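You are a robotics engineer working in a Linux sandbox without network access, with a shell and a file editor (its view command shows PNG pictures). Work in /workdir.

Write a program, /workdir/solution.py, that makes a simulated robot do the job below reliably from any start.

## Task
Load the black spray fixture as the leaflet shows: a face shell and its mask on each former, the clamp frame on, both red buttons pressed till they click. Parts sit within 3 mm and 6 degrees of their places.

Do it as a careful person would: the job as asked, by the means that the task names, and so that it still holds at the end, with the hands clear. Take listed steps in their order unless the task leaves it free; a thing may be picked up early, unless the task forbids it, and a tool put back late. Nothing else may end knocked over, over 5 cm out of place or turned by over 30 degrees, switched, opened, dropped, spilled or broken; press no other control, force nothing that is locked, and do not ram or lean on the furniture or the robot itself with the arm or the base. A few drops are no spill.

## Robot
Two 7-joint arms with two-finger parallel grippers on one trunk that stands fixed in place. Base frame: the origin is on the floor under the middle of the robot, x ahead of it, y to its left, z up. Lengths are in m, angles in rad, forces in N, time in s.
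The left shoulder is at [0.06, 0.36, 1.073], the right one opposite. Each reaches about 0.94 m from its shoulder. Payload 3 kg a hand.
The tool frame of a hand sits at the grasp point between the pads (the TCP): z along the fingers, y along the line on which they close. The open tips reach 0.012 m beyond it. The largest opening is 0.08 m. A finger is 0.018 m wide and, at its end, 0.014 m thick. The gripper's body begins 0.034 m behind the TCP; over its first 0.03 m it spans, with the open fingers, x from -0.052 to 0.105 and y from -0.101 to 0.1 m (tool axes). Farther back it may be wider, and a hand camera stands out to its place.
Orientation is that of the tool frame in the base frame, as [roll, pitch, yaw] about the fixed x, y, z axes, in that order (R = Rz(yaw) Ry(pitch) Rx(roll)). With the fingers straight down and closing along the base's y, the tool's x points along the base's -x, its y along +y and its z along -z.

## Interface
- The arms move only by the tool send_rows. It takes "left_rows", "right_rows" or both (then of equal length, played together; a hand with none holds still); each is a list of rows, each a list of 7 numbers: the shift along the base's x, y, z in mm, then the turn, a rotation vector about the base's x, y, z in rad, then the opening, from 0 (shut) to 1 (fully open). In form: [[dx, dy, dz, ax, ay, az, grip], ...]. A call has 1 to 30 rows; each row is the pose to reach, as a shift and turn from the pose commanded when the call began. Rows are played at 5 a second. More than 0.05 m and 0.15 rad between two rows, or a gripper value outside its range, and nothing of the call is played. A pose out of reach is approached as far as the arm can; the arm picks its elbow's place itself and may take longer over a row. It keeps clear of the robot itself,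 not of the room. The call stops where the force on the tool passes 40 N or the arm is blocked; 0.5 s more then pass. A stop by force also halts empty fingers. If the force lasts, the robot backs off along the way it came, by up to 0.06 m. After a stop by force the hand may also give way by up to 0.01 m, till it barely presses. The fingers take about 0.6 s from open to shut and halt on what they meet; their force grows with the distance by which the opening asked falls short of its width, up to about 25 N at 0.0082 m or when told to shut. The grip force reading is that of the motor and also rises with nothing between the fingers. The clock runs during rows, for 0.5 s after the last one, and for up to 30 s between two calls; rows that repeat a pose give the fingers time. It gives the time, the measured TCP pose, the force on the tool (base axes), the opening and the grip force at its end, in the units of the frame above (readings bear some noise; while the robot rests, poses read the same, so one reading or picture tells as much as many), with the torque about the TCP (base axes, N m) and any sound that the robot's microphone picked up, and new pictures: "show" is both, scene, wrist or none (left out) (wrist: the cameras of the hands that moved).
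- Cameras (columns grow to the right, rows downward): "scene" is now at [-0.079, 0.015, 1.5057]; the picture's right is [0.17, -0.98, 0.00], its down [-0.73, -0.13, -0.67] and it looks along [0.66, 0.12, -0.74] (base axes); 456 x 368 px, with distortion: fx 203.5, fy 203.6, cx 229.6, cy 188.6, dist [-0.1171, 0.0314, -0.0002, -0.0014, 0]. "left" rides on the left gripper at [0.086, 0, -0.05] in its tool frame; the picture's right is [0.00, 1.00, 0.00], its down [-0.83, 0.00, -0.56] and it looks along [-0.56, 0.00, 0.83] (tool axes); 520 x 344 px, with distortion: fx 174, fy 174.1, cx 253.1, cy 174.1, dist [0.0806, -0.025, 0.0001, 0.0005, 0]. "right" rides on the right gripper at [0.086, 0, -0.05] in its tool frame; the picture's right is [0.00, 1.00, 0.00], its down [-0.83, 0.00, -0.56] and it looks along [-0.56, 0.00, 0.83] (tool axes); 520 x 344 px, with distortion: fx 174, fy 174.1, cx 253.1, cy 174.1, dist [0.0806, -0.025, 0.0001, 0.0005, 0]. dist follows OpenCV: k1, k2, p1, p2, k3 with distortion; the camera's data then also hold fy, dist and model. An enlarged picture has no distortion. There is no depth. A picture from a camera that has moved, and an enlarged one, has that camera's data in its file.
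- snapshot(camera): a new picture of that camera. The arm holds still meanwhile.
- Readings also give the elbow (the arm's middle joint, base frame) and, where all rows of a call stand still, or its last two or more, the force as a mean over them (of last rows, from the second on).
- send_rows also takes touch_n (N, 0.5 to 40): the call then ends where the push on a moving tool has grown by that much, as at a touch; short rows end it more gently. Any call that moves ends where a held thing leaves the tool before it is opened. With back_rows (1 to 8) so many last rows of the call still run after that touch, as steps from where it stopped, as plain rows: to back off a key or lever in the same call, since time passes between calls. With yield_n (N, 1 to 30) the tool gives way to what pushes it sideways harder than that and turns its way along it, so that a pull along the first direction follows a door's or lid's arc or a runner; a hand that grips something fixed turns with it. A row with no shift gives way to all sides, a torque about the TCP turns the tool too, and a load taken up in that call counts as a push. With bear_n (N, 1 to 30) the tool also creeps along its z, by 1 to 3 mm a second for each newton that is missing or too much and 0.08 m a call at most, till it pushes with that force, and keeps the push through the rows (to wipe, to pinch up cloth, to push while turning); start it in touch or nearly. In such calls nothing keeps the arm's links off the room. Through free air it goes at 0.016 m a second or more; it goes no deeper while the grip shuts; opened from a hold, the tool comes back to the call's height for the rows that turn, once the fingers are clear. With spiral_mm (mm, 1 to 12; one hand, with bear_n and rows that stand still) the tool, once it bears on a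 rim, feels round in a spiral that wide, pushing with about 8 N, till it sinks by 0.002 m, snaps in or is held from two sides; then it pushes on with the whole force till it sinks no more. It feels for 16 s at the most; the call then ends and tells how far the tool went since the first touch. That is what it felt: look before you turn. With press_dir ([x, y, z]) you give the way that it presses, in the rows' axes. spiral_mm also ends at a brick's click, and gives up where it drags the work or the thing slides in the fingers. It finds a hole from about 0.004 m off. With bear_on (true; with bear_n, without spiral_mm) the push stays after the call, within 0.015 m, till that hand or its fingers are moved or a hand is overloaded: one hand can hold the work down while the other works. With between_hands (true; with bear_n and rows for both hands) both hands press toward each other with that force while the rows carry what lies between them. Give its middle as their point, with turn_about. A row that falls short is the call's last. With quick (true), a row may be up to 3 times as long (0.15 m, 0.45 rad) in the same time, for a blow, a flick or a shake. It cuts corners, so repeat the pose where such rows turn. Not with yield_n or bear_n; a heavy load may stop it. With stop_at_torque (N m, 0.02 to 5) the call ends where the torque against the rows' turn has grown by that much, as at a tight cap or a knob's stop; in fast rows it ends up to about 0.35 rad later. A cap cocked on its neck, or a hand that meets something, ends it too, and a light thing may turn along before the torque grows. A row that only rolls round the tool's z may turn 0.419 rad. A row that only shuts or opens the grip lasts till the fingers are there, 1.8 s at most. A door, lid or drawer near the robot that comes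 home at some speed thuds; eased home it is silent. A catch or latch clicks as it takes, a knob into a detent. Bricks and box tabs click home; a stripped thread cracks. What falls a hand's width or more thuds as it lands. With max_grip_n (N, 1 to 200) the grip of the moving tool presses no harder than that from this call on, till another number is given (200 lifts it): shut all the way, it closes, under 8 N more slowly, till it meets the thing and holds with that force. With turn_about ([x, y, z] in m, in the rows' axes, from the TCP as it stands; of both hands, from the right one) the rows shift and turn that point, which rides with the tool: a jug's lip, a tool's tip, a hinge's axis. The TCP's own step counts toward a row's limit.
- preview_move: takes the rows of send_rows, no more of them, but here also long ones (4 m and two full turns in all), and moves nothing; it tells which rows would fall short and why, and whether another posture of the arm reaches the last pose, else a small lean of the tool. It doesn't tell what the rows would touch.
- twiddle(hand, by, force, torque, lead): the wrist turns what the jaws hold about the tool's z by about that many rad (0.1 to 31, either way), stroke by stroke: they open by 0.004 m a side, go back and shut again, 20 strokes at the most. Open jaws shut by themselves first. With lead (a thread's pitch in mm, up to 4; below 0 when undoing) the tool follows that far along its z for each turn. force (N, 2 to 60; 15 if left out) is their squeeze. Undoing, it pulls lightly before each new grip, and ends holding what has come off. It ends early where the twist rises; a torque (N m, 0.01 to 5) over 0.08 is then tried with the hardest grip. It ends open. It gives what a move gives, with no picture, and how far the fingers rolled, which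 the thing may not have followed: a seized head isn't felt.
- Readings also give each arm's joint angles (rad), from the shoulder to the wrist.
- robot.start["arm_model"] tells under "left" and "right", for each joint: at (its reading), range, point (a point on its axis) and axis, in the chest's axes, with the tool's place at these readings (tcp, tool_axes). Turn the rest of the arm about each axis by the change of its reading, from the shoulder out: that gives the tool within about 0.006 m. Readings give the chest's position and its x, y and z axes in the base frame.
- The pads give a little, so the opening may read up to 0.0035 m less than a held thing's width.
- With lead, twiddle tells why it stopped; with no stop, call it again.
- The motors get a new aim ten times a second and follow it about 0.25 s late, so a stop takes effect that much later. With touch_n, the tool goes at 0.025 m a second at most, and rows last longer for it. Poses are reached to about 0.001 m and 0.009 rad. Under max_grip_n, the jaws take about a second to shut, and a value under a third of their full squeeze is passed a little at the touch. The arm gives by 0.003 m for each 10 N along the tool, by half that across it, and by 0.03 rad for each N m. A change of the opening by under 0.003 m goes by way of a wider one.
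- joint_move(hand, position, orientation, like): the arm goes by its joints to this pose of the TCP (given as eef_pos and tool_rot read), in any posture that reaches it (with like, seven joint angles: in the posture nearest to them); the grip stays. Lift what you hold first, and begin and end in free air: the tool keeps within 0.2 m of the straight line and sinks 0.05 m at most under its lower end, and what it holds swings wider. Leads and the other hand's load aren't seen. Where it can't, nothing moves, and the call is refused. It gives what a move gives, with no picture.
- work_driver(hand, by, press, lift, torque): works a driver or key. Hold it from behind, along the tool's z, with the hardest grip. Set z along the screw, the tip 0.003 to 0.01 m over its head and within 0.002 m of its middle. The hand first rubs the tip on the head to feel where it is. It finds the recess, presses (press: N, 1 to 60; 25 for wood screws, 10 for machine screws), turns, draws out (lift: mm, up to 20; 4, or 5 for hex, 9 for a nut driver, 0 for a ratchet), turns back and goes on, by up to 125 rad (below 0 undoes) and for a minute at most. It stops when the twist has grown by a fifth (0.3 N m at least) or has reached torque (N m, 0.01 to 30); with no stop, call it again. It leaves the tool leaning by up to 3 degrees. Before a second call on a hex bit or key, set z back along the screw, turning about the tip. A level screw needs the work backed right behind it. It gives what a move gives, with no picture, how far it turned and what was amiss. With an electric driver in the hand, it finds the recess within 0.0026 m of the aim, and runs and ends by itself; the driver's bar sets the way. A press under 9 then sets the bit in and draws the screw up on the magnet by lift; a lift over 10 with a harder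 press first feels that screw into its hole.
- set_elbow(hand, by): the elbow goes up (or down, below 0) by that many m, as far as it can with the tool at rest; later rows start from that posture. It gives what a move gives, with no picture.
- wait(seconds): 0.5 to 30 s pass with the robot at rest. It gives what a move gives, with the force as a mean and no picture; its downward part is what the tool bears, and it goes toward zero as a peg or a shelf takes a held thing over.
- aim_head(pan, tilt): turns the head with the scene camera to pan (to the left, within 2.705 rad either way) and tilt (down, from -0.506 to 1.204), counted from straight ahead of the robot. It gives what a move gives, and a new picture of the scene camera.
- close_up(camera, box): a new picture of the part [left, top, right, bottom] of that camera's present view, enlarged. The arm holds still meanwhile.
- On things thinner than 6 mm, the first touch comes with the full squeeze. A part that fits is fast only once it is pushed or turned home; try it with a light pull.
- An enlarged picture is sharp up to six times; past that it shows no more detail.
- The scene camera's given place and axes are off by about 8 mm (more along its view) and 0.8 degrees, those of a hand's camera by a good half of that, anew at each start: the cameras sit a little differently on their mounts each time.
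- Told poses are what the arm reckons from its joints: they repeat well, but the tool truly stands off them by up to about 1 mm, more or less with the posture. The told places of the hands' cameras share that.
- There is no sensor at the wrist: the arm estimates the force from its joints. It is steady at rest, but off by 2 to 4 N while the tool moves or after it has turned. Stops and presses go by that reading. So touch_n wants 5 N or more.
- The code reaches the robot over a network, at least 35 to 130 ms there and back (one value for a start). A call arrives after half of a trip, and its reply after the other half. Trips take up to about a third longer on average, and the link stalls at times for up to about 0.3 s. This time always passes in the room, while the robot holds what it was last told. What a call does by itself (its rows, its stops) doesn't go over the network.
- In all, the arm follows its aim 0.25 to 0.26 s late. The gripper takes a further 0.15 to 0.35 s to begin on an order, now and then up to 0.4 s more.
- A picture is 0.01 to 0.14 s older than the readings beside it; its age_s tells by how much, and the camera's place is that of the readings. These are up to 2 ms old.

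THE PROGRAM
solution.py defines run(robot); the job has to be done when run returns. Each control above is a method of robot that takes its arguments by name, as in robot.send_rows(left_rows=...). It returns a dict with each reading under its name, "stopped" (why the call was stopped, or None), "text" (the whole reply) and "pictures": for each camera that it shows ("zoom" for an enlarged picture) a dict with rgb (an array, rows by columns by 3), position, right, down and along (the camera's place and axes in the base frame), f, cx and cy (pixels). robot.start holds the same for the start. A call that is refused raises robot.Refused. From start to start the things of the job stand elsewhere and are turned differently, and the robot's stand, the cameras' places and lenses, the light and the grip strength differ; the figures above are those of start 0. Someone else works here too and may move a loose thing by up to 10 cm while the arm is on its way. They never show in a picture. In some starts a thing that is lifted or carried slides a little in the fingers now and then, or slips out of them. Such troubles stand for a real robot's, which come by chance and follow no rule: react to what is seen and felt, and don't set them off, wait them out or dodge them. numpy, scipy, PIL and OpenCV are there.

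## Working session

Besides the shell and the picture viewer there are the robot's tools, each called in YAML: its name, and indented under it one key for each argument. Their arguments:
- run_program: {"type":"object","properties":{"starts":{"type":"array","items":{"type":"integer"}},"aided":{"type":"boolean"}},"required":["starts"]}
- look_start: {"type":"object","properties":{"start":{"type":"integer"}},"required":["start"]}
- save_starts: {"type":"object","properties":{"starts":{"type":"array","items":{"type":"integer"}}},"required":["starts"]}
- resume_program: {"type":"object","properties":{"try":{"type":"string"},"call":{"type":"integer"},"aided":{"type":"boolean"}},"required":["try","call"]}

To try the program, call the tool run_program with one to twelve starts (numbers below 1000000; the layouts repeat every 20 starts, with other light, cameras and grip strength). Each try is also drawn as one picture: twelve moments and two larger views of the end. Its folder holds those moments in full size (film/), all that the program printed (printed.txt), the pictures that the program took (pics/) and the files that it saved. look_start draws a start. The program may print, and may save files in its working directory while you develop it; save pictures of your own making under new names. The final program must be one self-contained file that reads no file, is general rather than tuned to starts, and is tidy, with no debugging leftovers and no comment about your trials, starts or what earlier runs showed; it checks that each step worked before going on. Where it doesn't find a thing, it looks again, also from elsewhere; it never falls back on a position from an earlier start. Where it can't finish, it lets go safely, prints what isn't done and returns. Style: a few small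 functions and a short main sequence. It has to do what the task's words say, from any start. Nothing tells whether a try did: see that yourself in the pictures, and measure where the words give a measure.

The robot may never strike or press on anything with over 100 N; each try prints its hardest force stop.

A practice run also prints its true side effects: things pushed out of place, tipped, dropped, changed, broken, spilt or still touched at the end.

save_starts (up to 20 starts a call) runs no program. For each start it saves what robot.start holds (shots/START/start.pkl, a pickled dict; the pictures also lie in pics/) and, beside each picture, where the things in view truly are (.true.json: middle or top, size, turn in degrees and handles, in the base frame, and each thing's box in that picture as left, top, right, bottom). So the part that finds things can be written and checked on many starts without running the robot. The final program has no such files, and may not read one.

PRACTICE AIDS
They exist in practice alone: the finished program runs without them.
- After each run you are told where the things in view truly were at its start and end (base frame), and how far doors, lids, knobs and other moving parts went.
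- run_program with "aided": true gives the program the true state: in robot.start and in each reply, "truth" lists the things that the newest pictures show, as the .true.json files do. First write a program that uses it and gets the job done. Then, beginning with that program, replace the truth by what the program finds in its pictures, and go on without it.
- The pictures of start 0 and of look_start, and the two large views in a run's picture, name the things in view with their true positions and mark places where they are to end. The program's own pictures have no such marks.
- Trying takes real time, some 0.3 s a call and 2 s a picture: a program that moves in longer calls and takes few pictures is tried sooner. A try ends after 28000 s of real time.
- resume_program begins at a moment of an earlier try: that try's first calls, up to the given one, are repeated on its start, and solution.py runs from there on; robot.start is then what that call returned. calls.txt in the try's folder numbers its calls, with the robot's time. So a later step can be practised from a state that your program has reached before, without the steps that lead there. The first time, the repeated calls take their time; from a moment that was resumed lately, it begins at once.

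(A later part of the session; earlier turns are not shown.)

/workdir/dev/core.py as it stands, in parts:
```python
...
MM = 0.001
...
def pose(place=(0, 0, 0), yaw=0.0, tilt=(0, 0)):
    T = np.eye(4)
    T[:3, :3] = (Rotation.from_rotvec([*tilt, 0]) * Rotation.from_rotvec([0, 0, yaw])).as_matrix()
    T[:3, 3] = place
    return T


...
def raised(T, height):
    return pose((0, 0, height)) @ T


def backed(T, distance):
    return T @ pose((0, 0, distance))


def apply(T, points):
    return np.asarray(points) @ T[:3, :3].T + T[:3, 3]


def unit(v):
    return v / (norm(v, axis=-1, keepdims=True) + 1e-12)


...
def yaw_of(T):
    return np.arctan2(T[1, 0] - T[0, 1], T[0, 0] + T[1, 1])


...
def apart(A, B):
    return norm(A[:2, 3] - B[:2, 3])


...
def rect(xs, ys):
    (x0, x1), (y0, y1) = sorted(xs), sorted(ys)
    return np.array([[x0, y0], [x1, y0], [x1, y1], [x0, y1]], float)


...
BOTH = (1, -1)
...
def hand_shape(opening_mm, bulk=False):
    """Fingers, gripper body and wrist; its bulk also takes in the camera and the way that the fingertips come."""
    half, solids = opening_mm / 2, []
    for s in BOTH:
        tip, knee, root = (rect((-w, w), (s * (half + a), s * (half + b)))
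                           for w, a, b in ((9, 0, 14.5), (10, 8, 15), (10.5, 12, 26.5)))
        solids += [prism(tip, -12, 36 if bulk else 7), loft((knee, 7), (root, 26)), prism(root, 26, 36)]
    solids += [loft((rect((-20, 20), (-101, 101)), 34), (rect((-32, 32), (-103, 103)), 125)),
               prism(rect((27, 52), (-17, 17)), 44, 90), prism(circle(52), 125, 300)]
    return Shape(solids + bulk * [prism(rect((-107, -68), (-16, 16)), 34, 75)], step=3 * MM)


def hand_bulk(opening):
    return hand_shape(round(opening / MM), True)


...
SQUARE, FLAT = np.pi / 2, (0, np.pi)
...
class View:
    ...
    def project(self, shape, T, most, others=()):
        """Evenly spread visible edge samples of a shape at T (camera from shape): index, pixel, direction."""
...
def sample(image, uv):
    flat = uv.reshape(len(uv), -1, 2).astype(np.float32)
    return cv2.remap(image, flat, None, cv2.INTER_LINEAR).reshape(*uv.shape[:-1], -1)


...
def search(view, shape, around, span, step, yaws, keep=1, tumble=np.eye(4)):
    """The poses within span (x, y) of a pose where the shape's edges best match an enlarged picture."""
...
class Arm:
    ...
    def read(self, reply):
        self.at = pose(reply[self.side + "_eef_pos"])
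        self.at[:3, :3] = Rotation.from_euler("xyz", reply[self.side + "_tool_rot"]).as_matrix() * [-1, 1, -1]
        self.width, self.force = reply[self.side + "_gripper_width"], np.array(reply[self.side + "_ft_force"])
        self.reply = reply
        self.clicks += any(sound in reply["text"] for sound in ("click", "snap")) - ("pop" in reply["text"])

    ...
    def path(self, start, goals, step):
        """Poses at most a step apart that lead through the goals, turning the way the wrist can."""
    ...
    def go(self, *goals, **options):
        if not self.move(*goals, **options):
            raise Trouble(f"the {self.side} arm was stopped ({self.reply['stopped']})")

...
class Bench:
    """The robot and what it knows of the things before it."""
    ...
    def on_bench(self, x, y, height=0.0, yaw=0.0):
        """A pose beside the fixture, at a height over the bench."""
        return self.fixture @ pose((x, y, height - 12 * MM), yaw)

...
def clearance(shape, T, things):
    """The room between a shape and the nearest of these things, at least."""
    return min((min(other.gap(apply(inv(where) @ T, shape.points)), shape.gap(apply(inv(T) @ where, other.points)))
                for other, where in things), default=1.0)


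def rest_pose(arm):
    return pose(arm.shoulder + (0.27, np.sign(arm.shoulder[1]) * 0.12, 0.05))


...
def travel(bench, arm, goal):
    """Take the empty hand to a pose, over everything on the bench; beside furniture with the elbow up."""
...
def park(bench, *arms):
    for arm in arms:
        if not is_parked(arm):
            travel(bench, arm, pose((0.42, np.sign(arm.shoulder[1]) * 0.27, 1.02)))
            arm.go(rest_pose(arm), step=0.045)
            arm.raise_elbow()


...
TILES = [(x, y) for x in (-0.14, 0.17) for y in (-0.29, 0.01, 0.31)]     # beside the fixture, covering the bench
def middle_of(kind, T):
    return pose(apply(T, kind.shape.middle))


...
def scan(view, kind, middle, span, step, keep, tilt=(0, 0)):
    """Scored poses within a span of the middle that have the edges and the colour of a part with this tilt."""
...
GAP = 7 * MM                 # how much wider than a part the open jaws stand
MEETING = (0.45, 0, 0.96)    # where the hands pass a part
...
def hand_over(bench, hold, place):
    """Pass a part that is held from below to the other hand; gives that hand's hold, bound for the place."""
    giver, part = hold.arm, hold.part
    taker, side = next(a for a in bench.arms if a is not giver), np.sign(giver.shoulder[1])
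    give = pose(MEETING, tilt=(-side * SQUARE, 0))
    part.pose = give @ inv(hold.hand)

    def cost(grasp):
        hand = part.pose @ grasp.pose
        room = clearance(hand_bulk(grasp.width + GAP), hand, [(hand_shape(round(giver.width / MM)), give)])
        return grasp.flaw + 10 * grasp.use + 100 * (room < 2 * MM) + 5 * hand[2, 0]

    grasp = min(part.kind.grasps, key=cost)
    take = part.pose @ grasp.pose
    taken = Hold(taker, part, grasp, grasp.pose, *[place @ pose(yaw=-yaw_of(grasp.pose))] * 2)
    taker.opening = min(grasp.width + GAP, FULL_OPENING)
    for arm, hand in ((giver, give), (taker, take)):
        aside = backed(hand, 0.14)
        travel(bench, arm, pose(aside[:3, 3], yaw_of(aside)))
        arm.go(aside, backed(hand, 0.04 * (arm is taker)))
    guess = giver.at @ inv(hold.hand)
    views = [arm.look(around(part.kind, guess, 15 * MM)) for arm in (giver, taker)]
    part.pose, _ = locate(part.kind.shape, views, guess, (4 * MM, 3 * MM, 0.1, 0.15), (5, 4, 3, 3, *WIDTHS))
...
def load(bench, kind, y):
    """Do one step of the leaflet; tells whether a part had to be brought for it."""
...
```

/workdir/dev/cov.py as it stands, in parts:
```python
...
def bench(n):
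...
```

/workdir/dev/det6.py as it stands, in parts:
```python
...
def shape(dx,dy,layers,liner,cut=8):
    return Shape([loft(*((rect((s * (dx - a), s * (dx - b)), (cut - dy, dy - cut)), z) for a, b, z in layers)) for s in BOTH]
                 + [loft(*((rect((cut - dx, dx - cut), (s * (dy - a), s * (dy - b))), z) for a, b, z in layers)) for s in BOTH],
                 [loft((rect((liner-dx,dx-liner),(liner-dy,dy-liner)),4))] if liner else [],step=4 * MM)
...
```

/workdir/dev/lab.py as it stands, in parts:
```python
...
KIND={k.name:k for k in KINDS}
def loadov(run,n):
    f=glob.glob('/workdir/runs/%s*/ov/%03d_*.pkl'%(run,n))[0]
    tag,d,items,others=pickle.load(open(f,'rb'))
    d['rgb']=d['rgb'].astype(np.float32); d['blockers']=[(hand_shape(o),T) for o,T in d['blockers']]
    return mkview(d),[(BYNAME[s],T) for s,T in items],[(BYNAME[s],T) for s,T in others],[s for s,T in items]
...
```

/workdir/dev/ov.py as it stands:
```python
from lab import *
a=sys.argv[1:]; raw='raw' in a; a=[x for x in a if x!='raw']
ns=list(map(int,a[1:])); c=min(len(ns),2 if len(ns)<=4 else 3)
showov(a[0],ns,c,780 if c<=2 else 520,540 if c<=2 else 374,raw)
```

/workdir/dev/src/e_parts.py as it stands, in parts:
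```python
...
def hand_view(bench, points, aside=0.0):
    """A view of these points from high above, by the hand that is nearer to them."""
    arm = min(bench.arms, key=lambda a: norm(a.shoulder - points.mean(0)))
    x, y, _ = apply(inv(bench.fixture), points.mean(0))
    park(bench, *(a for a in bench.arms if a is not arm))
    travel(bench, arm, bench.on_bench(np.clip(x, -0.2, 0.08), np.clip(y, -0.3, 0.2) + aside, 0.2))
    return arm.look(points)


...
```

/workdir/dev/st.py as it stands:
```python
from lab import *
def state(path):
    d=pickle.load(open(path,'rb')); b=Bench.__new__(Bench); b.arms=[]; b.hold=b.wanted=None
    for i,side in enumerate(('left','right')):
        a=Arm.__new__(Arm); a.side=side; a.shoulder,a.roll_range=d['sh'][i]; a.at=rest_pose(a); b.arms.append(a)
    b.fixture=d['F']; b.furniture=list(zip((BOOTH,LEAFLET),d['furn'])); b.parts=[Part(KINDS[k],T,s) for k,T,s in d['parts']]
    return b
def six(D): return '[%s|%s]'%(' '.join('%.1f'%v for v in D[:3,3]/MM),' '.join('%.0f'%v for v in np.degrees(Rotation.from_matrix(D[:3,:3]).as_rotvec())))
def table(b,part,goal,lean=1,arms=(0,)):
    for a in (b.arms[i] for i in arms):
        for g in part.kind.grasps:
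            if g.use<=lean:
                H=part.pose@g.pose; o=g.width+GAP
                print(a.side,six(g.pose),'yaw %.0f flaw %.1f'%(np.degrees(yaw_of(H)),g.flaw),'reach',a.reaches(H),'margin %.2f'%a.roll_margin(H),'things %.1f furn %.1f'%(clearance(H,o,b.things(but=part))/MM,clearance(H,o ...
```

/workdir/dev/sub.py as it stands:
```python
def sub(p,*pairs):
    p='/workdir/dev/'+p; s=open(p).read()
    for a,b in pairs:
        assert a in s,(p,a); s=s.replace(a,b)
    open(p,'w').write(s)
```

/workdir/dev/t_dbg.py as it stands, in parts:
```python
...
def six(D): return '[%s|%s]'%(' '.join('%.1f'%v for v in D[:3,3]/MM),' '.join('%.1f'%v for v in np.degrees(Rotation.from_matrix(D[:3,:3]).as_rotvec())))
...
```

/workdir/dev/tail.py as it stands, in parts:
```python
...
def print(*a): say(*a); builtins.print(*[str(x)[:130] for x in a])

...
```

```bash
cd /workdir/dev; awk '$1>=775 && $1<=1150' ../runs/027_start58/log.txt | grep -v "spot tray\|spot red\|spot clamp" | cut -c1-200; python3 ov.py 027_start58 74 75 76 77 78 79
```

```text
 775 [55, 56]   place  (0.6080 0.3209 0.7506 y-1 t10.1) 0.77 0.84 middle [607.95 318.96 761.4 ] 39 s
 775 LOAD 8 steel mouth mask -34 clock 366.5
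 800 [57] spot steel mouth mask (0.5594 0.4879 0.7535 y-6 t0.1) d[0.1 0.8 -0.1|-0.1 -0.0 0.1] m0.87
 806 [58] spot steel mouth mask (0.5594 0.4882 0.7536 y-6 t0.2) d[-0.1 0.2 0.0|-0.2 -0.0 0.1] m0.85
 806 grip steel mouth mask left grasp [0.0 -19.5 19.0|0.0 0.0 90.0] at (0.5594 0.4882 0.7536 y-6 t0.2)
 812   width 67.2 clock 402.5
 825 [59]   meas shift [-0.3 0.4 0.5|-0.1 -0.3 -0.1] part-goal [-0.2 -0.6 33.3|0.4 -0.3 -0.2] m 0.84/0.67
 830   before lower [-0.4 -0.4 28.1|0.1 0.1 -0.2]
 835   lower True [0.2 0.1 0.4|0.1 -0.1 0.3] F [-1.5  0.6  2.1]
 840 [60] spot steel mouth mask (0.5400 0.0658 0.7658 y0 t0.0) d[0.6 -0.4 -0.1|-0.0 -0.0 0.3] m0.85
 840 LOAD 9 steel mouth mask -102 clock 422.2
 853 [61] spot steel mouth mask (0.6081 0.3212 0.7506 y-1 t9.4) d[0.1 2.3 1.1|9.4 -0.1 -0.0] m0.85
 860 [62] spot steel mouth mask (0.6081 0.3211 0.7508 y-1 t9.2) d[-0.0 1.6 1.2|9.2 -0.0 -0.0] m0.84
 861 grip steel mouth mask left grasp [-0.0 17.7 22.8|9.0 9.0 -89.7] at (0.6081 0.3211 0.7508 y-1 t9.2)
 865   width 67.6 clock 441.9
 876 DROP steel mouth mask 28 31 (0.5406 0.0157 0.8229 y-90 t11.6)
 879 Trouble: injected drop
 879 LETGO clock 452.2 ['(0.5404 0.0160 0.8422 y-90 t11.6)', '(0.3306 -0.4804 1.1228 y-0 t0.2)']
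 900 HUNT steel mouth mask head
1025   tiles [68, 69, 70, 71, 72, 73]
1077 [74, 75]   place  (0.5408 0.0093 0.7675 y1 t19.5) 0.84 0.85 middle [540.64  12.94 777.92] 21 s
1077 LOAD 10 steel mouth mask -102 clock 500.0
1106 [76] spot steel mouth mask (0.5400 0.0097 0.7674 y1 t19.5) d[-0.8 0.5 -0.0|-0.0 0.0 -0.1] m0.91
1112 [77] spot steel mouth mask (0.5401 0.0097 0.7674 y1 t19.5) d[0.0 -0.0 0.0|0.0 -0.0 -0.1] m0.84
1112 grip steel mouth mask right grasp [0.0 19.5 19.0|0.0 0.0 90.0] at (0.5401 0.0097 0.7674 y1 t19.5)
1118   width 67.6 clock 539.8
1124 [78]   meas shift [-1.0 0.7 0.3|0.1 -0.3 -0.2] part-goal [-0.7 -1.2 32.7|0.4 0.4 -0.1] m 0.83/0.43
1127   before lower [0.3 0.1 28.1|-0.1 -0.1 -0.1]
1134   lower True [0.1 -0.2 -0.0|-0.1 -0.3 -0.2] F [-0.6 -1.6  2.1]
1139 [79] spot steel mouth mask (0.5393 -0.0014 0.7659 y-0 t0.1) d[-0.0 0.4 -0.0|-0.1 -0.0 -0.1] m0.81
1147 INSPECT [80] brass 0.80 brass 0.82 steel 0.03
1147 Trouble: a steel mouth mask is no longer in its place
1147 LETGO clock 558.3 ['(0.3300 0.4803 1.1233 y-0 t0.1)', '(0.3298 -0.4800 1.1227 y0 t0.2)']
```

View /workdir/dev/a.png

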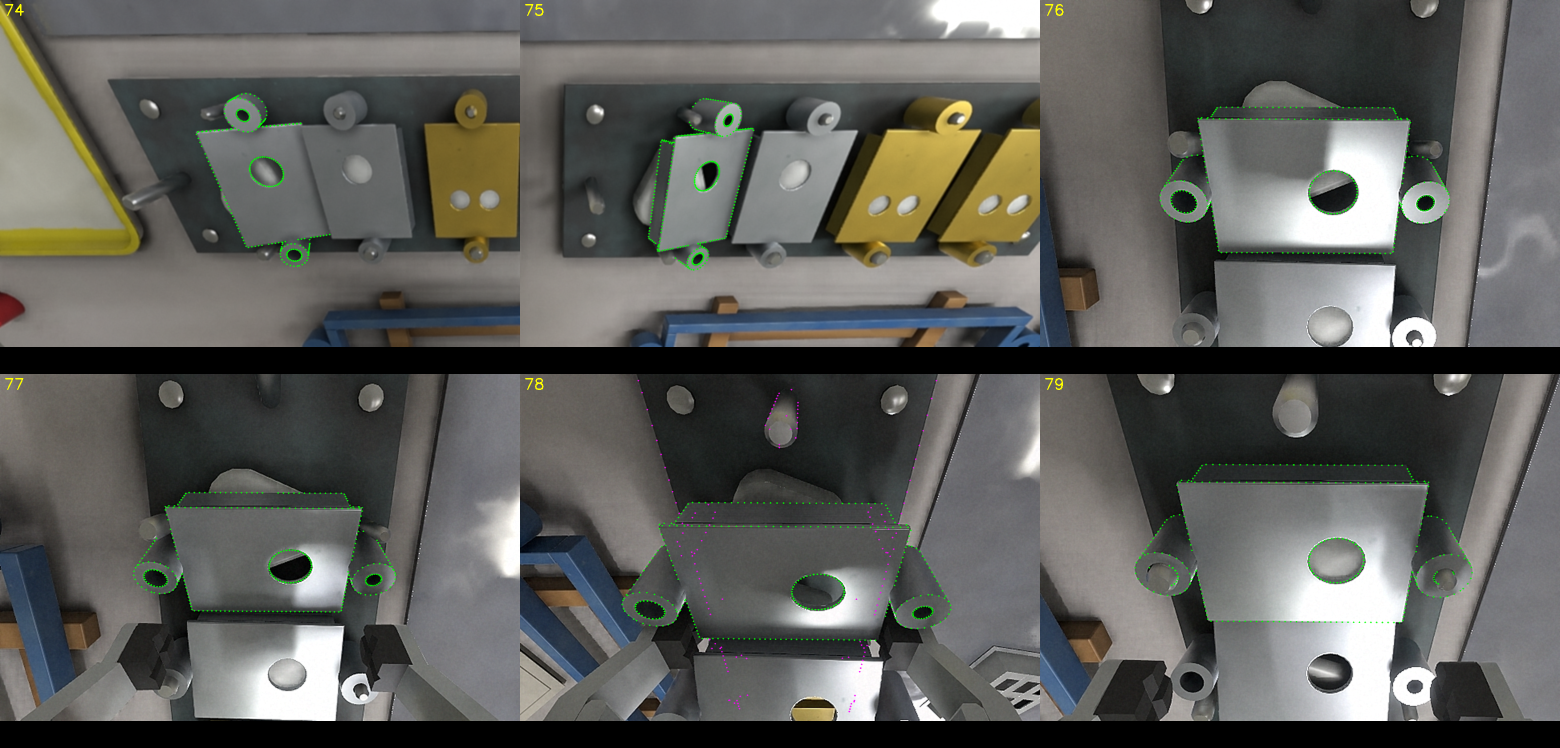

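```bash
cd /workdir/dev; cat > hb.py <<'E'
from st import *
import os
def cases():
    out=[]
    for run in sorted(glob.glob('/workdir/runs/027*')):
        L=open(run+'/log.txt').read().split('\n'); nl=0
        for i,l in enumerate(L):
            if ' LOAD ' in l: nl=int(l.split()[2])
            if 'HUNT' in l and 'tiles' in L[i+1]:
                kind=KIND[l.split('HUNT ')[1][:-5]]; ns=eval(L[i+1].split('tiles')[1]); truth=None
                for m in L[i+2:i+30]:
                    if 'HUNT' in m: break
                    if '  place  (' in m: truth=np.array(m.split('middle [')[1].split(']')[0].split(),float)/1000; break
                name=os.path.basename(run)
                truth={('027_start44',47):(0.676,0.129,0.78),('027_start44',63):(0.676,0.129,0.78),('027_start58',86):(0.541,0.052,0.778),('027_start58',102):(0.541,0.052,0.778),('027_start54',47):(0.50,0.085,0.785)}.get((name,ns[0]),truth)
                if truth is not None: out.append((name,nl,kind,ns,np.array(truth),l.split()[-1]))
    return out
def tiles_of(name,nl,ns):
    b=state('/workdir/runs/%s/state_t%d.pkl'%(name,nl))
    return b,[(b.on_bench(x,y),loadov(name,n)[0]) for (x,y),n in zip(TILES,ns)]
def off(view,P,truth):
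    e=view.pose[:3,3]; r=unit(P-e); d=truth-e
    return norm(d-r*(d@r))
if __name__=='__main__':
    for c in cases(): print(c[0],c[1],c[2].name,c[3][0],c[4],c[5])
    import collections
    D=pickle.load(open('drops.pkl','rb'))
    for k in sorted({d[0] for d in D}): print(k,np.histogram([np.degrees(np.arccos(np.clip(d[2][2,2],-1,1))) for d in D if d[0]==k],[0,10,20,40,60,80,100,120,140,160,170,181])[0])
E
python3 hb.py; head -30 drops.py
```

```text
027_start40 2 face shell 31 [ 0.503 -0.207  0.763] head
027_start40 3 face shell 52 [ 0.524 -0.136  0.763] head
027_start40 12 red button 108 [0.502 0.145 0.765] head
027_start44 7 steel mouth mask 47 [0.676 0.129 0.78 ] head
027_start44 7 steel mouth mask 63 [0.676 0.129 0.78 ] hand
027_start49 2 face shell 31 [ 0.548 -0.114  0.772] head
027_start49 3 face shell 52 [ 0.546 -0.115  0.772] head
027_start49 4 face shell 75 [0.534 0.092 0.774] head
027_start49 6 face shell 103 [ 0.457 -0.003  0.762] head
027_start49 8 face shell 128 [0.446 0.025 0.762] head
027_start49 13 steel mouth mask 164 [0.58  0.412 0.765] head
027_start54 7 steel mouth mask 47 [0.5   0.085 0.785] head
027_start54 7 steel mouth mask 89 [0.494 0.485 0.765] head
027_start55 2 face shell 31 [ 0.593 -0.09   0.767] head
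027_start55 4 face shell 57 [ 0.518 -0.145  0.763] head
027_start55 5 face shell 77 [0.574 0.041 0.775] head
027_start56 3 face shell 34 [0.472 0.03  0.774] head
027_start56 7 brass eye mask 67 [0.579 0.305 0.762] head
027_start56 10 steel mouth mask 90 [0.573 0.373 0.764] head
027_start57 1 face shell 28 [ 0.5   -0.029  0.761] head
027_start57 2 face shell 52 [ 0.463 -0.031  0.761] head
027_start57 6 face shell 88 [0.511 0.051 0.762] head
027_start58 7 steel mouth mask 49 [0.608 0.319 0.761] head
027_start58 9 steel mouth mask 68 [0.541 0.013 0.778] head
027_start58 10 steel mouth mask 86 [0.541 0.052 0.778] head
027_start58 10 steel mouth mask 102 [0.541 0.052 0.778] hand
0 [3 4 4 2 0 3 0 0 1 0 3]
1 [4 6 3 1 1 2 0 1 1 0 1]
2 [5 4 6 1 0 2 0 2 0 0 0]
3 [7 4 1 0 0 1 0 0 3 1 3]
4 [3 7 2 0 0 3 0 0 1 1 3]
5 [8 3 4 0 0 1 0 0 2 0 2]
6 [3 4 4 0 1 2 0 1 4 0 1]
7 [4 3 1 1 0 3 0 0 4 1 3]
8 [6 5 6 0 0 1 0 0 2 0 0]
9 [8 2 1 0 0 4 2 0 2 1 0]
10 [8 3 2 1 0 2 0 1 1 0 2]
11 [5 2 4 1 0 1 0 1 3 1 2]
12 [5 7 3 2 0 1 0 1 0 0 1]
13 [8 4 1 0 0 1 0 2 1 1 2]
14 [5 1 1 2 2 1 0 0 1 2 5]
15 [4 3 4 0 0 3 1 1 3 0 1]
16 [7 3 3 1 0 2 0 0 1 1 2]
17 [4 6 3 1 1 1 1 0 2 0 1]
18 [5 4 4 0 0 2 0 3 0 0 2]
19 [4 4 6 2 0 1 0 0 2 0 1]
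"""Offline: drop my own part models on my own bench model, to get plausible resting poses."""
import core, mujoco
from cov import *
from scipy.spatial import HalfspaceIntersection
def solids(shape):
    out=[]
    for k,H in enumerate(shape.hulls):
        c=shape.points[shape.owner==k].mean(0); out.append(HalfspaceIntersection(H,c).intersections)
    return out
def hollow():
    o,i=face(12.4),face(10.2); out=[]
    for k in range(0,21):
        q=np.array([o[k],o[(k+1)%21],i[(k+1)%21],i[k]]); out.append(prism(q,0,14).reshape(-1,3))
    out.append(loft((face(12.4),13.2),(face(11.6),15.3),(face(10.2),16.5),(face(8),17)).reshape(-1,3)); return out
SOL={}
def geoms(shape,assets):
    if id(shape) not in SOL: SOL[id(shape)]=hollow() if shape is SHELL.shape else solids(shape)
    s=''
    for k,v in enumerate(SOL[id(shape)]):
        n='m%d_%d'%(id(shape),k); assets[n]='<mesh name="%s" vertex="%s"/>'%(n,' '.join('%.5f'%x for x in v.ravel())); s+='<geom type="mesh" mesh="%s"/>'%n
    return s
def at(T): q=Rotation.from_matrix(T[:3,:3]).as_quat(); return 'pos="%f %f %f" quat="%f %f %f %f"'%(*T[:3,3],q[3],*q[:3])
def drop(b,p,T,v,w):
    A={}; body=''.join('<body %s>%s</body>'%(at(W),geoms(s,A)) for s,W in b.things(but=p)+b.furniture)
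    for q in b.parts:
        if q.kind in TRAYS: body+='<geom type="box" size="%f %f 0.004" %s/>'%(*(q.kind.shape.half-0.008),at(q.pose))
    body+='<geom type="box" size="0.13 0.2 0.003" %s/>'%at(b.on_bench(-0.2,0.01))
    body+='<body %s><freejoint/>%s</body>'%(at(T),geoms(p.kind.shape,A))
    m=mujoco.MjModel.from_xml_string('<mujoco><option timestep="0.001" cone="elliptic" noslip_iterations="3"/><default><geom friction="0.5" solref="0.005 0.7"/></default><asset>%s</asset><worldbody><geom type="plane" size="2 2 1" pos="0 0 0.75"/>%s</worldbody></mujoco>'%(''.join(A.values()),body))
    d=mujoco.MjData(m); d.qvel[:3]=v; d.qvel[3:]=w
```

```bash
cd /workdir/dev; cat > hb1.py <<'E'
from hb import *
from multiprocessing import Pool
cv2.setNumThreads(1)
def one(c):
    name,nl,kind,ns,truth,how=CS[c]
    b,tiles=tiles_of(name,nl,ns); out=[]
    step=3*MM
    for k,(T,view) in enumerate(tiles):
        for tilt in kind.tumbles:
            for s,P in scan(view,kind,raised(T,kind.lies_at),0.16,step,10,tilt):
                C=inv(view.pose)@P; i,uv,d=view.project(kind.shape,C,400); px=view.f/C[2,3]
                cells=len(np.unique((uv/(px*4*MM)).astype(int),axis=0))
                heed=sample(view.heed,uv[None]).mean()
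                out.append((s,norm(tilt),cells,heed,off(view,apply(P,kind.shape.middle),truth),k,P))
    return out
CS=cases()
with Pool(2) as p: R=p.map(one,range(len(CS)),1)
pickle.dump(R,open('hb1.pkl','wb'))
E
time OMP_NUM_THREADS=1 OPENBLAS_NUM_THREADS=1 python3 hb1.py
```

```text
Still running in the background as job /tmp/bash_jobs.1000/fc58082861e1 (pid 7835).
```

```bash
cd /workdir/dev; J=/tmp/bash_jobs.1000/fc58082861e1; cat $J/rc $J/stdout $J/stderr 2>&1; ls -la hb1.pkl; ps aux | grep hb1 | head
```

```text
1
multiprocessing.pool.RemoteTraceback: 
"""
Traceback (most recent call last):
  File "/workdir/dev/hb1.py", line 13, in one
    heed=sample(view.heed,uv[None]).mean()
         ~~~~~~^^^^^^^^^^^^^^^^^^^^
  File "/workdir/dev/core.py", line 367, in sample
    return cv2.remap(image, flat, None, cv2.INTER_LINEAR).reshape(*uv.shape[:-1], -1)
           ~~~~~~~~~^^^^^^^^^^^^^^^^^^^^^^^^^^^^^^^^^^^^^
cv2.error: OpenCV(4.12.0) /io/opencv/modules/imgproc/src/imgwarp.cpp:1703: error: (-215:Assertion failed) !_map1.empty() in function 'remap'

"""

The above exception was the direct cause of the following exception:

Traceback (most recent call last):
  File "/workdir/dev/hb1.py", line 17, in <module>
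    with Pool(2) as p: R=p.map(one,range(len(CS)),1)
                         ~~~~~^^^^^^^^^^^^^^^^^^^^^^
cv2.error: OpenCV(4.12.0) /io/opencv/modules/imgproc/src/imgwarp.cpp:1703: error: (-215:Assertion failed) !_map1.empty() in function 'remap'


real	10m58.496s
user	21m24.282s
sys	0m17.932s
agent     7867  0.0  0.0   4320  2636 ?        S    13:49   0:00 grep hb1ls: cannot access 'hb1.pkl': No such file or directory
```

```bash
cd /workdir/dev; cp -r src bak/src_027; python3 - <<'E'
from sub import sub
sub('hb1.py',("                cells=len(","                if len(i)<5: continue\n                cells=len("),("    return out\n","    pickle.dump(out,open('hb1_%d.pk'%c,'wb')); return out\n"))
E
cp core.py core_old.py
(OMP_NUM_THREADS=1 OPENBLAS_NUM_THREADS=1 nohup python3 hb1.py > hb1.out 2>&1 &) ; sleep 5
python3 - <<'E'
from sub import sub
sub('src/a_shapes.py',
('''    """Fingers, gripper body and wrist; its bulk also takes in the camera and the way that the fingertips come."""
    half, solids = opening_mm / 2, []
    for s in BOTH:
        tip, knee, root = (rect((-w, w), (s * (half + a), s * (half + b)))
                           for w, a, b in ((9, 0, 14.5), (10, 8, 15), (10.5, 12, 26.5)))
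''','''    """Fingers, gripper body and wrist; its bulk also takes in the camera and the ways that the fingertips go."""
    half, solids = opening_mm / 2, []
    for s in BOTH:
        tip, knee, root = (rect((-w, w), (s * (half + a), s * (half + b)))
                           for w, a, b in ((9, -3.5 * bulk, 14.5), (10, 8, 15), (10.5, 12, 26.5)))
'''))
sub('src/f_handle.py',
('''    give = pose(MEETING, tilt=(-side * SQUARE, 0))
    part.pose = give @ inv(hold.hand)

    def cost(grasp):
        hand = part.pose @ grasp.pose
        room = clearance(hand_bulk(grasp.width + GAP), hand, [(hand_shape(round(giver.width / MM)), give)])
        return grasp.flaw + 10 * grasp.use + 100 * (room < 2 * MM) + 5 * hand[2, 0]

    grasp = min(part.kind.grasps, key=cost)
    take = part.pose @ grasp.pose
''','''
    def cost(grasp):      # the less that the hands are twisted against each other, the easier for their wrists
        hand = inv(hold.hand) @ grasp.pose
        room = clearance(hand_bulk(grasp.width + GAP), hand, [(hand_shape(round(giver.width / MM)), np.eye(4))])
        return grasp.flaw + 10 * grasp.use + 100 * (room < 2 * MM) - hand[0, 0]

    grasp = min(part.kind.grasps, key=cost)
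    x, y = (inv(hold.hand) @ grasp.pose)[:2, 0]
    give = pose(MEETING, -np.arctan2(y, x) / 2, (-side * SQUARE, 0))
    take = give @ inv(hold.hand) @ grasp.pose
'''))
E
cat > t_e.py <<'E'

def run(robot):
    b=Bench(robot); b.fixture=pose((0.55,0.05,0.762)); park(b,*b.arms)
    VERBOSE[0]=1
    def rep(tag,arm,goal): print(tag,arm.side,six(inv(goal)@arm.at),np.array(arm.reply[arm.side+'_joint angles']),np.array(arm.reply[arm.side+'_elbow']))
    for yaw in (-0.8,0,0.8):
        for arm in b.arms:
            side=np.sign(arm.shoulder[1]); hand=pose(MEETING,yaw,(-side*SQUARE,0)); aside=backed(hand,0.14)
            try:
                travel(b,arm,pose(aside[:3,3],yaw_of(aside))); arm.go(aside,hand); rep('at %.1f'%yaw,arm,hand)
                arm.go(pose(arm.at[:3,3])); rep('up',arm,pose(MEETING)); arm.go(hand); rep('again',arm,hand)
                arm.go(backed(hand,0.04),backed(hand,0.14),step=0.02); park(b,arm); rep('parked',arm,rest_pose(arm))
            except Trouble as e:
                print('T',e); rep('fail',arm,hand)
                arm.read(robot.joint_move(hand=arm.side,position=list(rest_pose(arm)[:3,3]),orientation=[np.pi,0,np.pi],like=robot.start[arm.side+'_joint angles'])); rep('jm',arm,rest_pose(arm))
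E
cat t_dbg.py quiet.py t_e.py > tail2.py; ./build.sh tail2.py
```

```text
(no output)
```

run_program:
  starts: [0]

```text
start 0: the program ran to its end; ended at 147 s after 54 calls; force stops 0; side effects: none; picture: runs/028_start0/film.png
truly, at the start (base frame, m): white face shell middle [0.49, -0.154, 0.762], turned -82.0 degrees; brass eye mask middle [0.687, 0.346, 0.765], turned -100.0 degrees; white face shell middle [0.486, -0.221, 0.762], turned -109.0 degrees; brass eye mask middle [0.822, 0.443, 0.765], turned -94.0 degrees; white face shell middle [0.572, -0.159, 0.762], turned -102.0 degrees; steel mouth mask middle [0.69, 0.497, 0.763], turned 110.0 degrees; white face shell middle [0.592, -0.225, 0.762], turned 1.0 degrees; steel mouth mask middle [0.819, 0.359, 0.765], turned -90.0 degrees; blue clamp frame middle [0.711, 0.114, 0.769], turned -105.0 degrees; red clamp button middle [0.759, -0.191, 0.761], turned 125.0 degrees; red clamp button middle [0.721, -0.098, 0.761], turned -111.0 degrees; wooden rest middle [0.711, 0.114, 0.756], turned -105.0 degrees; tray of face shells middle [0.53, -0.19, 0.757], turned -94.0 degrees; steel paint mask with 9 windows middle [0.4, 0.2, 0.76], turned -104.0 degrees; tray of face masks middle [0.761, 0.403, 0.757], turned -92.0 degrees; masking leaflet middle [0.944, 0.053, 0.883], turned -86.0 degrees
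truly, at the end (base frame, m): white face shell middle [0.49, -0.154, 0.762], turned -82.0 degrees; brass eye mask middle [0.687, 0.346, 0.765], turned -100.0 degrees; white face shell middle [0.486, -0.221, 0.762], turned -109.0 degrees; brass eye mask middle [0.822, 0.443, 0.765], turned -94.0 degrees; white face shell middle [0.572, -0.159, 0.762], turned -102.0 degrees; steel mouth mask middle [0.69, 0.497, 0.763], turned 110.0 degrees; white face shell middle [0.592, -0.225, 0.762], turned 1.0 degrees; steel mouth mask middle [0.819, 0.359, 0.765], turned -90.0 degrees; blue clamp frame middle [0.711, 0.114, 0.769], turned -105.0 degrees; red clamp button middle [0.759, -0.191, 0.761], turned 125.0 degrees; red clamp button middle [0.721, -0.098, 0.761], turned -111.0 degrees; green start button of the right fume booth middle [0.508, 0.604, 0.898], slid to -0.0 (shut 0.0, open 0.004); steel paint mask with 15 windows middle [0.41, 0.45, 0.761], turned -84.0 degrees; small red tray middle [0.368, 0.71, 0.764], turned -86.0 degrees
truly, parts that move: red stop button of the right fume booth slides from 0 (shut) to 4 (open) mm: -0 at the start, -0 to -0 on the way, -0 at the end; green start button of the right fume booth slides from 0 (shut) to 4 (open) mm: -0 at the start, -0 to -0 on the way, -0 at the end
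at -0.8 left [0.9 0.5 0.9|-0.1 -0.1 -0.5] [ 0.49  0.25 -0.09  2.48  1.95  1.43 -1.98] [0.2  0.29 1.36]
up left [0.1 1.1 0.4|0.2 0.0 0.4] [ 0.75  0.1  -0.01  2.26 -0.    0.79  0.75] [0.14 0.28 1.38]
again left [1.0 -0.1 -0.8|0.1 0.3 -0.3] [ 0.52  0.25 -0.12  2.48  1.96  1.43 -1.98] [0.2  0.29 1.36]
parked left [-0.3 -1.7 0.0|-0.1 -0.0 0.1] [-0.24 -0.87 -0.14  2.67 -0.11  1.34 -0.3 ] [-0.13  0.33  1.34]
at -0.8 right [-0.4 0.6 0.8|-0.2 0.1 0.0] [-0.06  0.28  0.47  2.47  1.89  1.31 -0.41] [ 0.22 -0.33  1.36]
up right [-0.2 -1.0 0.2|-0.2 -0.1 0.1] [ 0.24  0.11  0.5   2.26 -0.08  0.79  0.8 ] [ 0.15 -0.3   1.38]
again right [0.2 0.5 -0.0|0.3 -0.2 0.2] [-0.04  0.27  0.45  2.47  1.9   1.31 -0.42] [ 0.22 -0.33  1.36]
parked right [-0.5 0.5 -0.6|0.2 0.1 0.1] [-0.55 -0.86  0.11  2.67  0.09  1.33 -0.51] [-0.09 -0.25  1.34]
at 0.0 left [0.5 -0.2 -0.6|-0.2 0.0 -0.1] [ 0.23  0.25  0.17  2.47  1.93  1.38 -1.2 ] [0.21 0.31 1.36]
up left [-0.1 0.2 0.2|0.5 -0.3 0.1] [ 0.51  0.1   0.24  2.26 -0.05  0.79  0.78] [0.15 0.29 1.38]
again left [0.3 -0.4 -0.7|-0.3 0.2 0.0] [ 0.21  0.26  0.2   2.47  1.92  1.38 -1.2 ] [0.21 0.31 1.36]
parked left [0.0 -0.2 0.0|0.2 0.2 -0.3] [-0.39 -0.86 -0.02  2.67 -0.02  1.33 -0.4 ] [-0.11  0.29  1.34]
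at 0.0 right [0.4 0.7 0.3|-0.0 0.1 0.2] [-0.17  0.3   0.58  2.47  1.87  1.28 -1.23] [ 0.22 -0.34  1.35]
up right [0.0 -0.1 0.3|-0.1 -0.3 -0.2] [ 0.16  0.12  0.59  2.26 -0.1   0.79  0.82] [ 0.16 -0.3   1.38]
again right [1.4 0.6 -0.2|-0.0 0.2 0.2] [-0.19  0.3   0.59  2.46  1.87  1.27 -1.23] [ 0.23 -0.34  1.35]
parked right [-0.4 -0.3 0.0|0.0 0.1 -0.2] [-0.55 -0.86  0.11  2.67  0.08  1.33 -0.5 ] [-0.09 -0.25  1.34]
at 0.8 left [-0.8 0.2 -0.1|-0.1 -0.1 0.2] [-0.16  0.29  0.57  2.47  1.88  1.28 -0.42] [0.22 0.34 1.36]
up left [-0.4 -0.2 0.5|0.3 0.0 0.1] [ 0.16  0.12  0.59  2.25 -0.09  0.8   0.82] [0.16 0.3  1.38]
again left [-0.2 0.6 -1.2|0.1 -0.2 -0.3] [-0.13  0.29  0.55  2.47  1.89  1.28 -0.43] [0.22 0.34 1.36]
parked left [-0.7 -0.5 -0.4|0.3 -0.2 0.1] [-0.65 -0.88  0.18  2.68  0.14  1.33 -0.56] [-0.08  0.23  1.34]
at 0.8 right [0.6 0.1 0.4|-0.1 -0.3 -0.1] [ 0.07  0.26  0.34  2.47  1.91  1.34 -2.01] [ 0.21 -0.32  1.36]
up right [-0.1 -0.9 0.5|-0.2 -0.2 -0.1] [ 0.37  0.1   0.38  2.26 -0.06  0.79  0.79] [ 0.15 -0.29  1.38]
again right [0.4 0.7 -0.5|-0.0 0.3 0.3] [ 0.07  0.26  0.34  2.47  1.9   1.33 -2.01] [ 0.21 -0.32  1.36]
parked right [-0.4 0.7 -0.2|-0.1 -0.2 -0.1] [-0.58 -0.87  0.13  2.68  0.1   1.33 -0.52] [-0.09 -0.25  1.34]
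```

```bash
cd /workdir/dev; python3 - <<'E'
from sub import sub
sub('src/e_parts.py',
('''    park(bench, *(a for a in bench.arms if a is not arm))
    travel(bench, arm, bench.on_bench(np.clip(x, -0.2, 0.08), np.clip(y, -0.3, 0.2) + aside, 0.2))
''','''    over = bench.on_bench(min(x, 0.08), np.clip(y, -0.3, 0.2) + aside, 0.2)
    over[0, 3] = max(over[0, 3], arm.shoulder[0] + 0.32)
    park(bench, *(a for a in bench.arms if a is not arm))
    travel(bench, arm, over)
'''))
E
while pgrep -f hb1.py >/dev/null; do sleep 10; done; cat hb1.out; ls hb1*
```

```text
Still running in the background as job /tmp/bash_jobs.1000/5481edb04205 (pid 8056).
```

```bash
cd /workdir/dev; cat hb1.out; rm -f hb1_*.pk; cat > hb2.py <<'E'
from hb import *
CS=cases(); R=pickle.load(open('hb1.pkl','rb'))
def rank(c,hits,key):
    kind=c[2]; hits=sorted(hits,key=lambda h:-key(h))[:150]; n=0
    while hits:
        n+=1
        if hits[0][4]<0.025: return n
        p=middle_of(kind,hits[0][6]); hits=[h for h in hits if apart(middle_of(kind,h[6]),p)>0.02]
    return 99
keys={'s':lambda h:h[0],'s*sqrt(c)':lambda h:h[0]*h[2]**.5,'s*c':lambda h:h[0]*h[2],'(s-.1)*sqrt c':lambda h:(h[0]-.1)*h[2]**.5,'s*sqrt(c/heed)':lambda h:h[0]*(h[2]/(h[3]+.1))**.5,'side.6':lambda h:h[0]*(0.6 if 1<h[1]<2 else 1),'side.6/heed':lambda h:h[0]*(0.6 if 1<h[1]<2 else 1)/(h[3]+.3),'s/heed*sqrtc':lambda h:h[0]/(h[3]+.3)*h[2]**.5}
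print(list(keys))
for c,h in zip(CS,R):
    t=max((x for x in h if x[4]<0.012),key=lambda x:x[0]*x[2]**.5,default=(0,0,0,0)); j=max((x for x in h if x[4]>0.03),key=lambda x:x[0])
    print(c[0][4:],c[2].name[:5],c[5],[rank(c,h,k) for k in keys.values()],'true %.2f t%.1f c%d h%.2f'%t[:4],'junk %.2f t%.1f c%d h%.2f'%j[:4])
E
python3 hb2.py
```

```text
['s', 's*sqrt(c)', 's*c', '(s-.1)*sqrt c', 's*sqrt(c/heed)', 'side.6', 'side.6/heed', 's/heed*sqrtc']
start40 face  head [1, 1, 1, 1, 1, 1, 1, 1] true 0.80 t3.1 c67 h0.91 junk 0.55 t1.6 c48 h0.93
start40 face  head [1, 1, 1, 1, 1, 1, 1, 1] true 0.66 t2.6 c73 h0.70 junk 0.45 t1.6 c44 h0.66Traceback (most recent call last):
  File "/workdir/dev/hb2.py", line 13, in <module>
    t=max((x for x in h if x[4]<0.012),key=lambda x:x[0]*x[2]**.5,default=(0,0,0,0)); j=max((x for x in h if x[4]>0.03),key=lambda x:x[0])
                                                                                        ~~~^^^^^^^^^^^^^^^^^^^^^^^^^^^^^^^^^^^^^^^^^^^^^^^
ValueError: max() iterable argument is empty
```

```bash
cd /workdir/dev; sed -i 's/if x\[4\]>0.03),key=lambda x:x\[0\])/if x[4]>0.03),key=lambda x:x[0],default=(0,0,0,0))/' hb2.py; python3 hb2.py
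```

```text
['s', 's*sqrt(c)', 's*c', '(s-.1)*sqrt c', 's*sqrt(c/heed)', 'side.6', 'side.6/heed', 's/heed*sqrtc']
start40 face  head [1, 1, 1, 1, 1, 1, 1, 1] true 0.80 t3.1 c67 h0.91 junk 0.55 t1.6 c48 h0.93
start40 face  head [1, 1, 1, 1, 1, 1, 1, 1] true 0.66 t2.6 c73 h0.70 junk 0.45 t1.6 c44 h0.66
start40 red b head [1, 1, 1, 1, 1, 1, 1, 1] true 0.79 t0.0 c41 h0.98 junk 0.00 t0.0 c0 h0.00
start44 steel head [24, 17, 13, 22, 22, 16, 10, 21] true 0.22 t3.1 c134 h0.43 junk 0.43 t1.6 c86 h0.82
start44 steel hand [99, 99, 99, 99, 99, 99, 14, 40] true 0.00 t0.0 c0 h0.00 junk 0.73 t1.6 c70 h1.00
start49 face  head [1, 1, 1, 1, 1, 1, 1, 1] true 0.52 t2.6 c70 h0.66 junk 0.46 t1.6 c63 h0.60
start49 face  head [2, 2, 1, 2, 1, 1, 1, 1] true 0.54 t0.5 c61 h0.63 junk 0.63 t1.6 c50 h0.82
start49 face  head [1, 1, 1, 1, 1, 1, 1, 1] true 0.62 t2.6 c76 h0.75 junk 0.62 t1.6 c50 h0.82
start49 face  head [1, 1, 1, 1, 2, 1, 2, 2] true 0.75 t3.1 c68 h0.86 junk 0.71 t1.6 c53 h0.34
start49 face  head [1, 1, 1, 1, 2, 1, 2, 2] true 0.77 t3.1 c71 h0.98 junk 0.71 t1.6 c50 h0.32
start49 steel head [1, 1, 1, 1, 1, 1, 2, 2] true 0.63 t0.0 c140 h1.00 junk 0.41 t1.6 c97 h0.46
start54 steel head [10, 22, 16, 23, 45, 25, 49, 99] true 0.18 t0.5 c135 h0.47 junk 0.40 t1.6 c59 h0.55
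start54 steel head [1, 1, 1, 1, 1, 1, 6, 9] true 0.48 t0.0 c142 h0.91 junk 0.44 t1.6 c74 h0.80
start55 face  head [1, 1, 1, 1, 1, 1, 1, 2] true 0.63 t0.5 c59 h0.72 junk 0.47 t2.6 c73 h0.82
start55 face  head [1, 1, 1, 1, 1, 1, 1, 2] true 0.69 t3.1 c65 h0.84 junk 0.64 t1.6 c42 h0.99
start55 face  head [1, 1, 1, 1, 1, 1, 1, 2] true 0.68 t0.5 c56 h0.81 junk 0.49 t0.5 c57 h0.87
start56 face  head [1, 1, 1, 1, 1, 1, 1, 1] true 0.61 t2.6 c63 h0.76 junk 0.43 t1.6 c57 h0.74
start56 brass head [1, 1, 1, 1, 1, 1, 1, 1] true 0.66 t0.0 c135 h0.87 junk 0.29 t1.6 c105 h0.44
start56 steel head [1, 1, 1, 1, 1, 1, 2, 4] true 0.60 t0.0 c145 h1.00 junk 0.43 t1.6 c58 h0.58
start57 face  head [1, 1, 1, 1, 1, 1, 1, 2] true 0.86 t2.6 c63 h0.98 junk 0.51 t1.6 c54 h0.28
start57 face  head [1, 1, 1, 1, 1, 1, 1, 1] true 0.81 t3.1 c74 h1.00 junk 0.53 t1.6 c54 h0.76
start57 face  head [1, 1, 1, 1, 1, 1, 1, 2] true 0.59 t3.1 c65 h0.69 junk 0.55 t2.6 c65 h0.80
start58 steel head [1, 1, 1, 1, 1, 1, 1, 3] true 0.52 t0.0 c129 h0.89 junk 0.41 t1.6 c86 h0.82
start58 steel head [1, 2, 2, 2, 4, 1, 3, 4] true 0.33 t3.1 c120 h0.46 junk 0.39 t1.6 c90 h0.82
start58 steel head [9, 6, 2, 7, 7, 1, 4, 9] true 0.31 t0.5 c132 h0.53 junk 0.42 t1.6 c87 h0.85
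start58 steel hand [99, 99, 99, 99, 99, 99, 99, 99] true 0.00 t0.0 c0 h0.00 junk 0.68 t1.6 c85 h1.00
```

```bash
cd /workdir/runs; for d in 0*; do f=$d/log.txt; [ -f $f ] || f=$d/printed.txt; python3 - $d $f <<'E'
import sys,re
d,f=sys.argv[1:]; last=None; n=0; out=[]; kinds={}
try: L=open(f).read().split('\n')
except: sys.exit()
for l in L:
    m=re.search(r'grip (face shell|brass eye mask|steel mouth mask|clamp frame|red button)',l)
    if m: last=m[1]; n+=1; kinds[last[:5]]=kinds.get(last[:5],0)+1
    if 'left the tool' in l and ' move ' in l: out.append('LOST %s#%d'%(last,n))
    m=re.search(r'meas shift \[(\S+) (\S+) (\S+)\|(\S+) (\S+) (\S+)\]',l)
    if m:
        v=[abs(float(x)) for x in m.groups()]
        if max(v[:3])>3 or max(v[3:])>3.5: out.append('slid %s#%d'%(last,n))
if n: print(d,n,out)
E
done
```

```text
015_start0 6 []
015_start2 3 []
015_start4 14 []
015_start6 9 []
015_start8 9 []
015_start9 15 []
016_start0 12 []
016_start1 12 []
016_start10 11 []
016_start11 12 ['LOST face shell#3']
016_start12 4 []
016_start13 12 ['LOST face shell#2']
016_start2 4 []
016_start3 4 ['LOST face shell#4']
016_start5 12 ['slid steel mouth mask#8']
016_start6 12 []
016_start7 12 ['slid red button#11']
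016_start8 11 []
019_start3 1 []
020_start3 1 []
021_start4 2 []
022_start4 4 []
025_start12 11 ['slid clamp frame#9']
025_start2 11 []
025_start4 8 []
025_start9 5 []
026_start24 9 []
026_start29 8 []
026_start34 14 []
026_start35 5 ['LOST face shell#3']
026_start36 14 ['LOST face shell#3', 'slid face shell#9', 'LOST face shell#10', 'slid face shell#12', 'slid face shell#14']
026_start37 9 []
027_start40 15 []
027_start44 8 ['slid steel mouth mask#8']
027_start49 22 ['LOST face shell#11', 'LOST steel mouth mask#18']
027_start54 8 []
027_start55 7 []
027_start56 15 []
027_start57 10 ['LOST face shell#3', 'slid face shell#6']
027_start58 10 ['slid brass eye mask#5']
```

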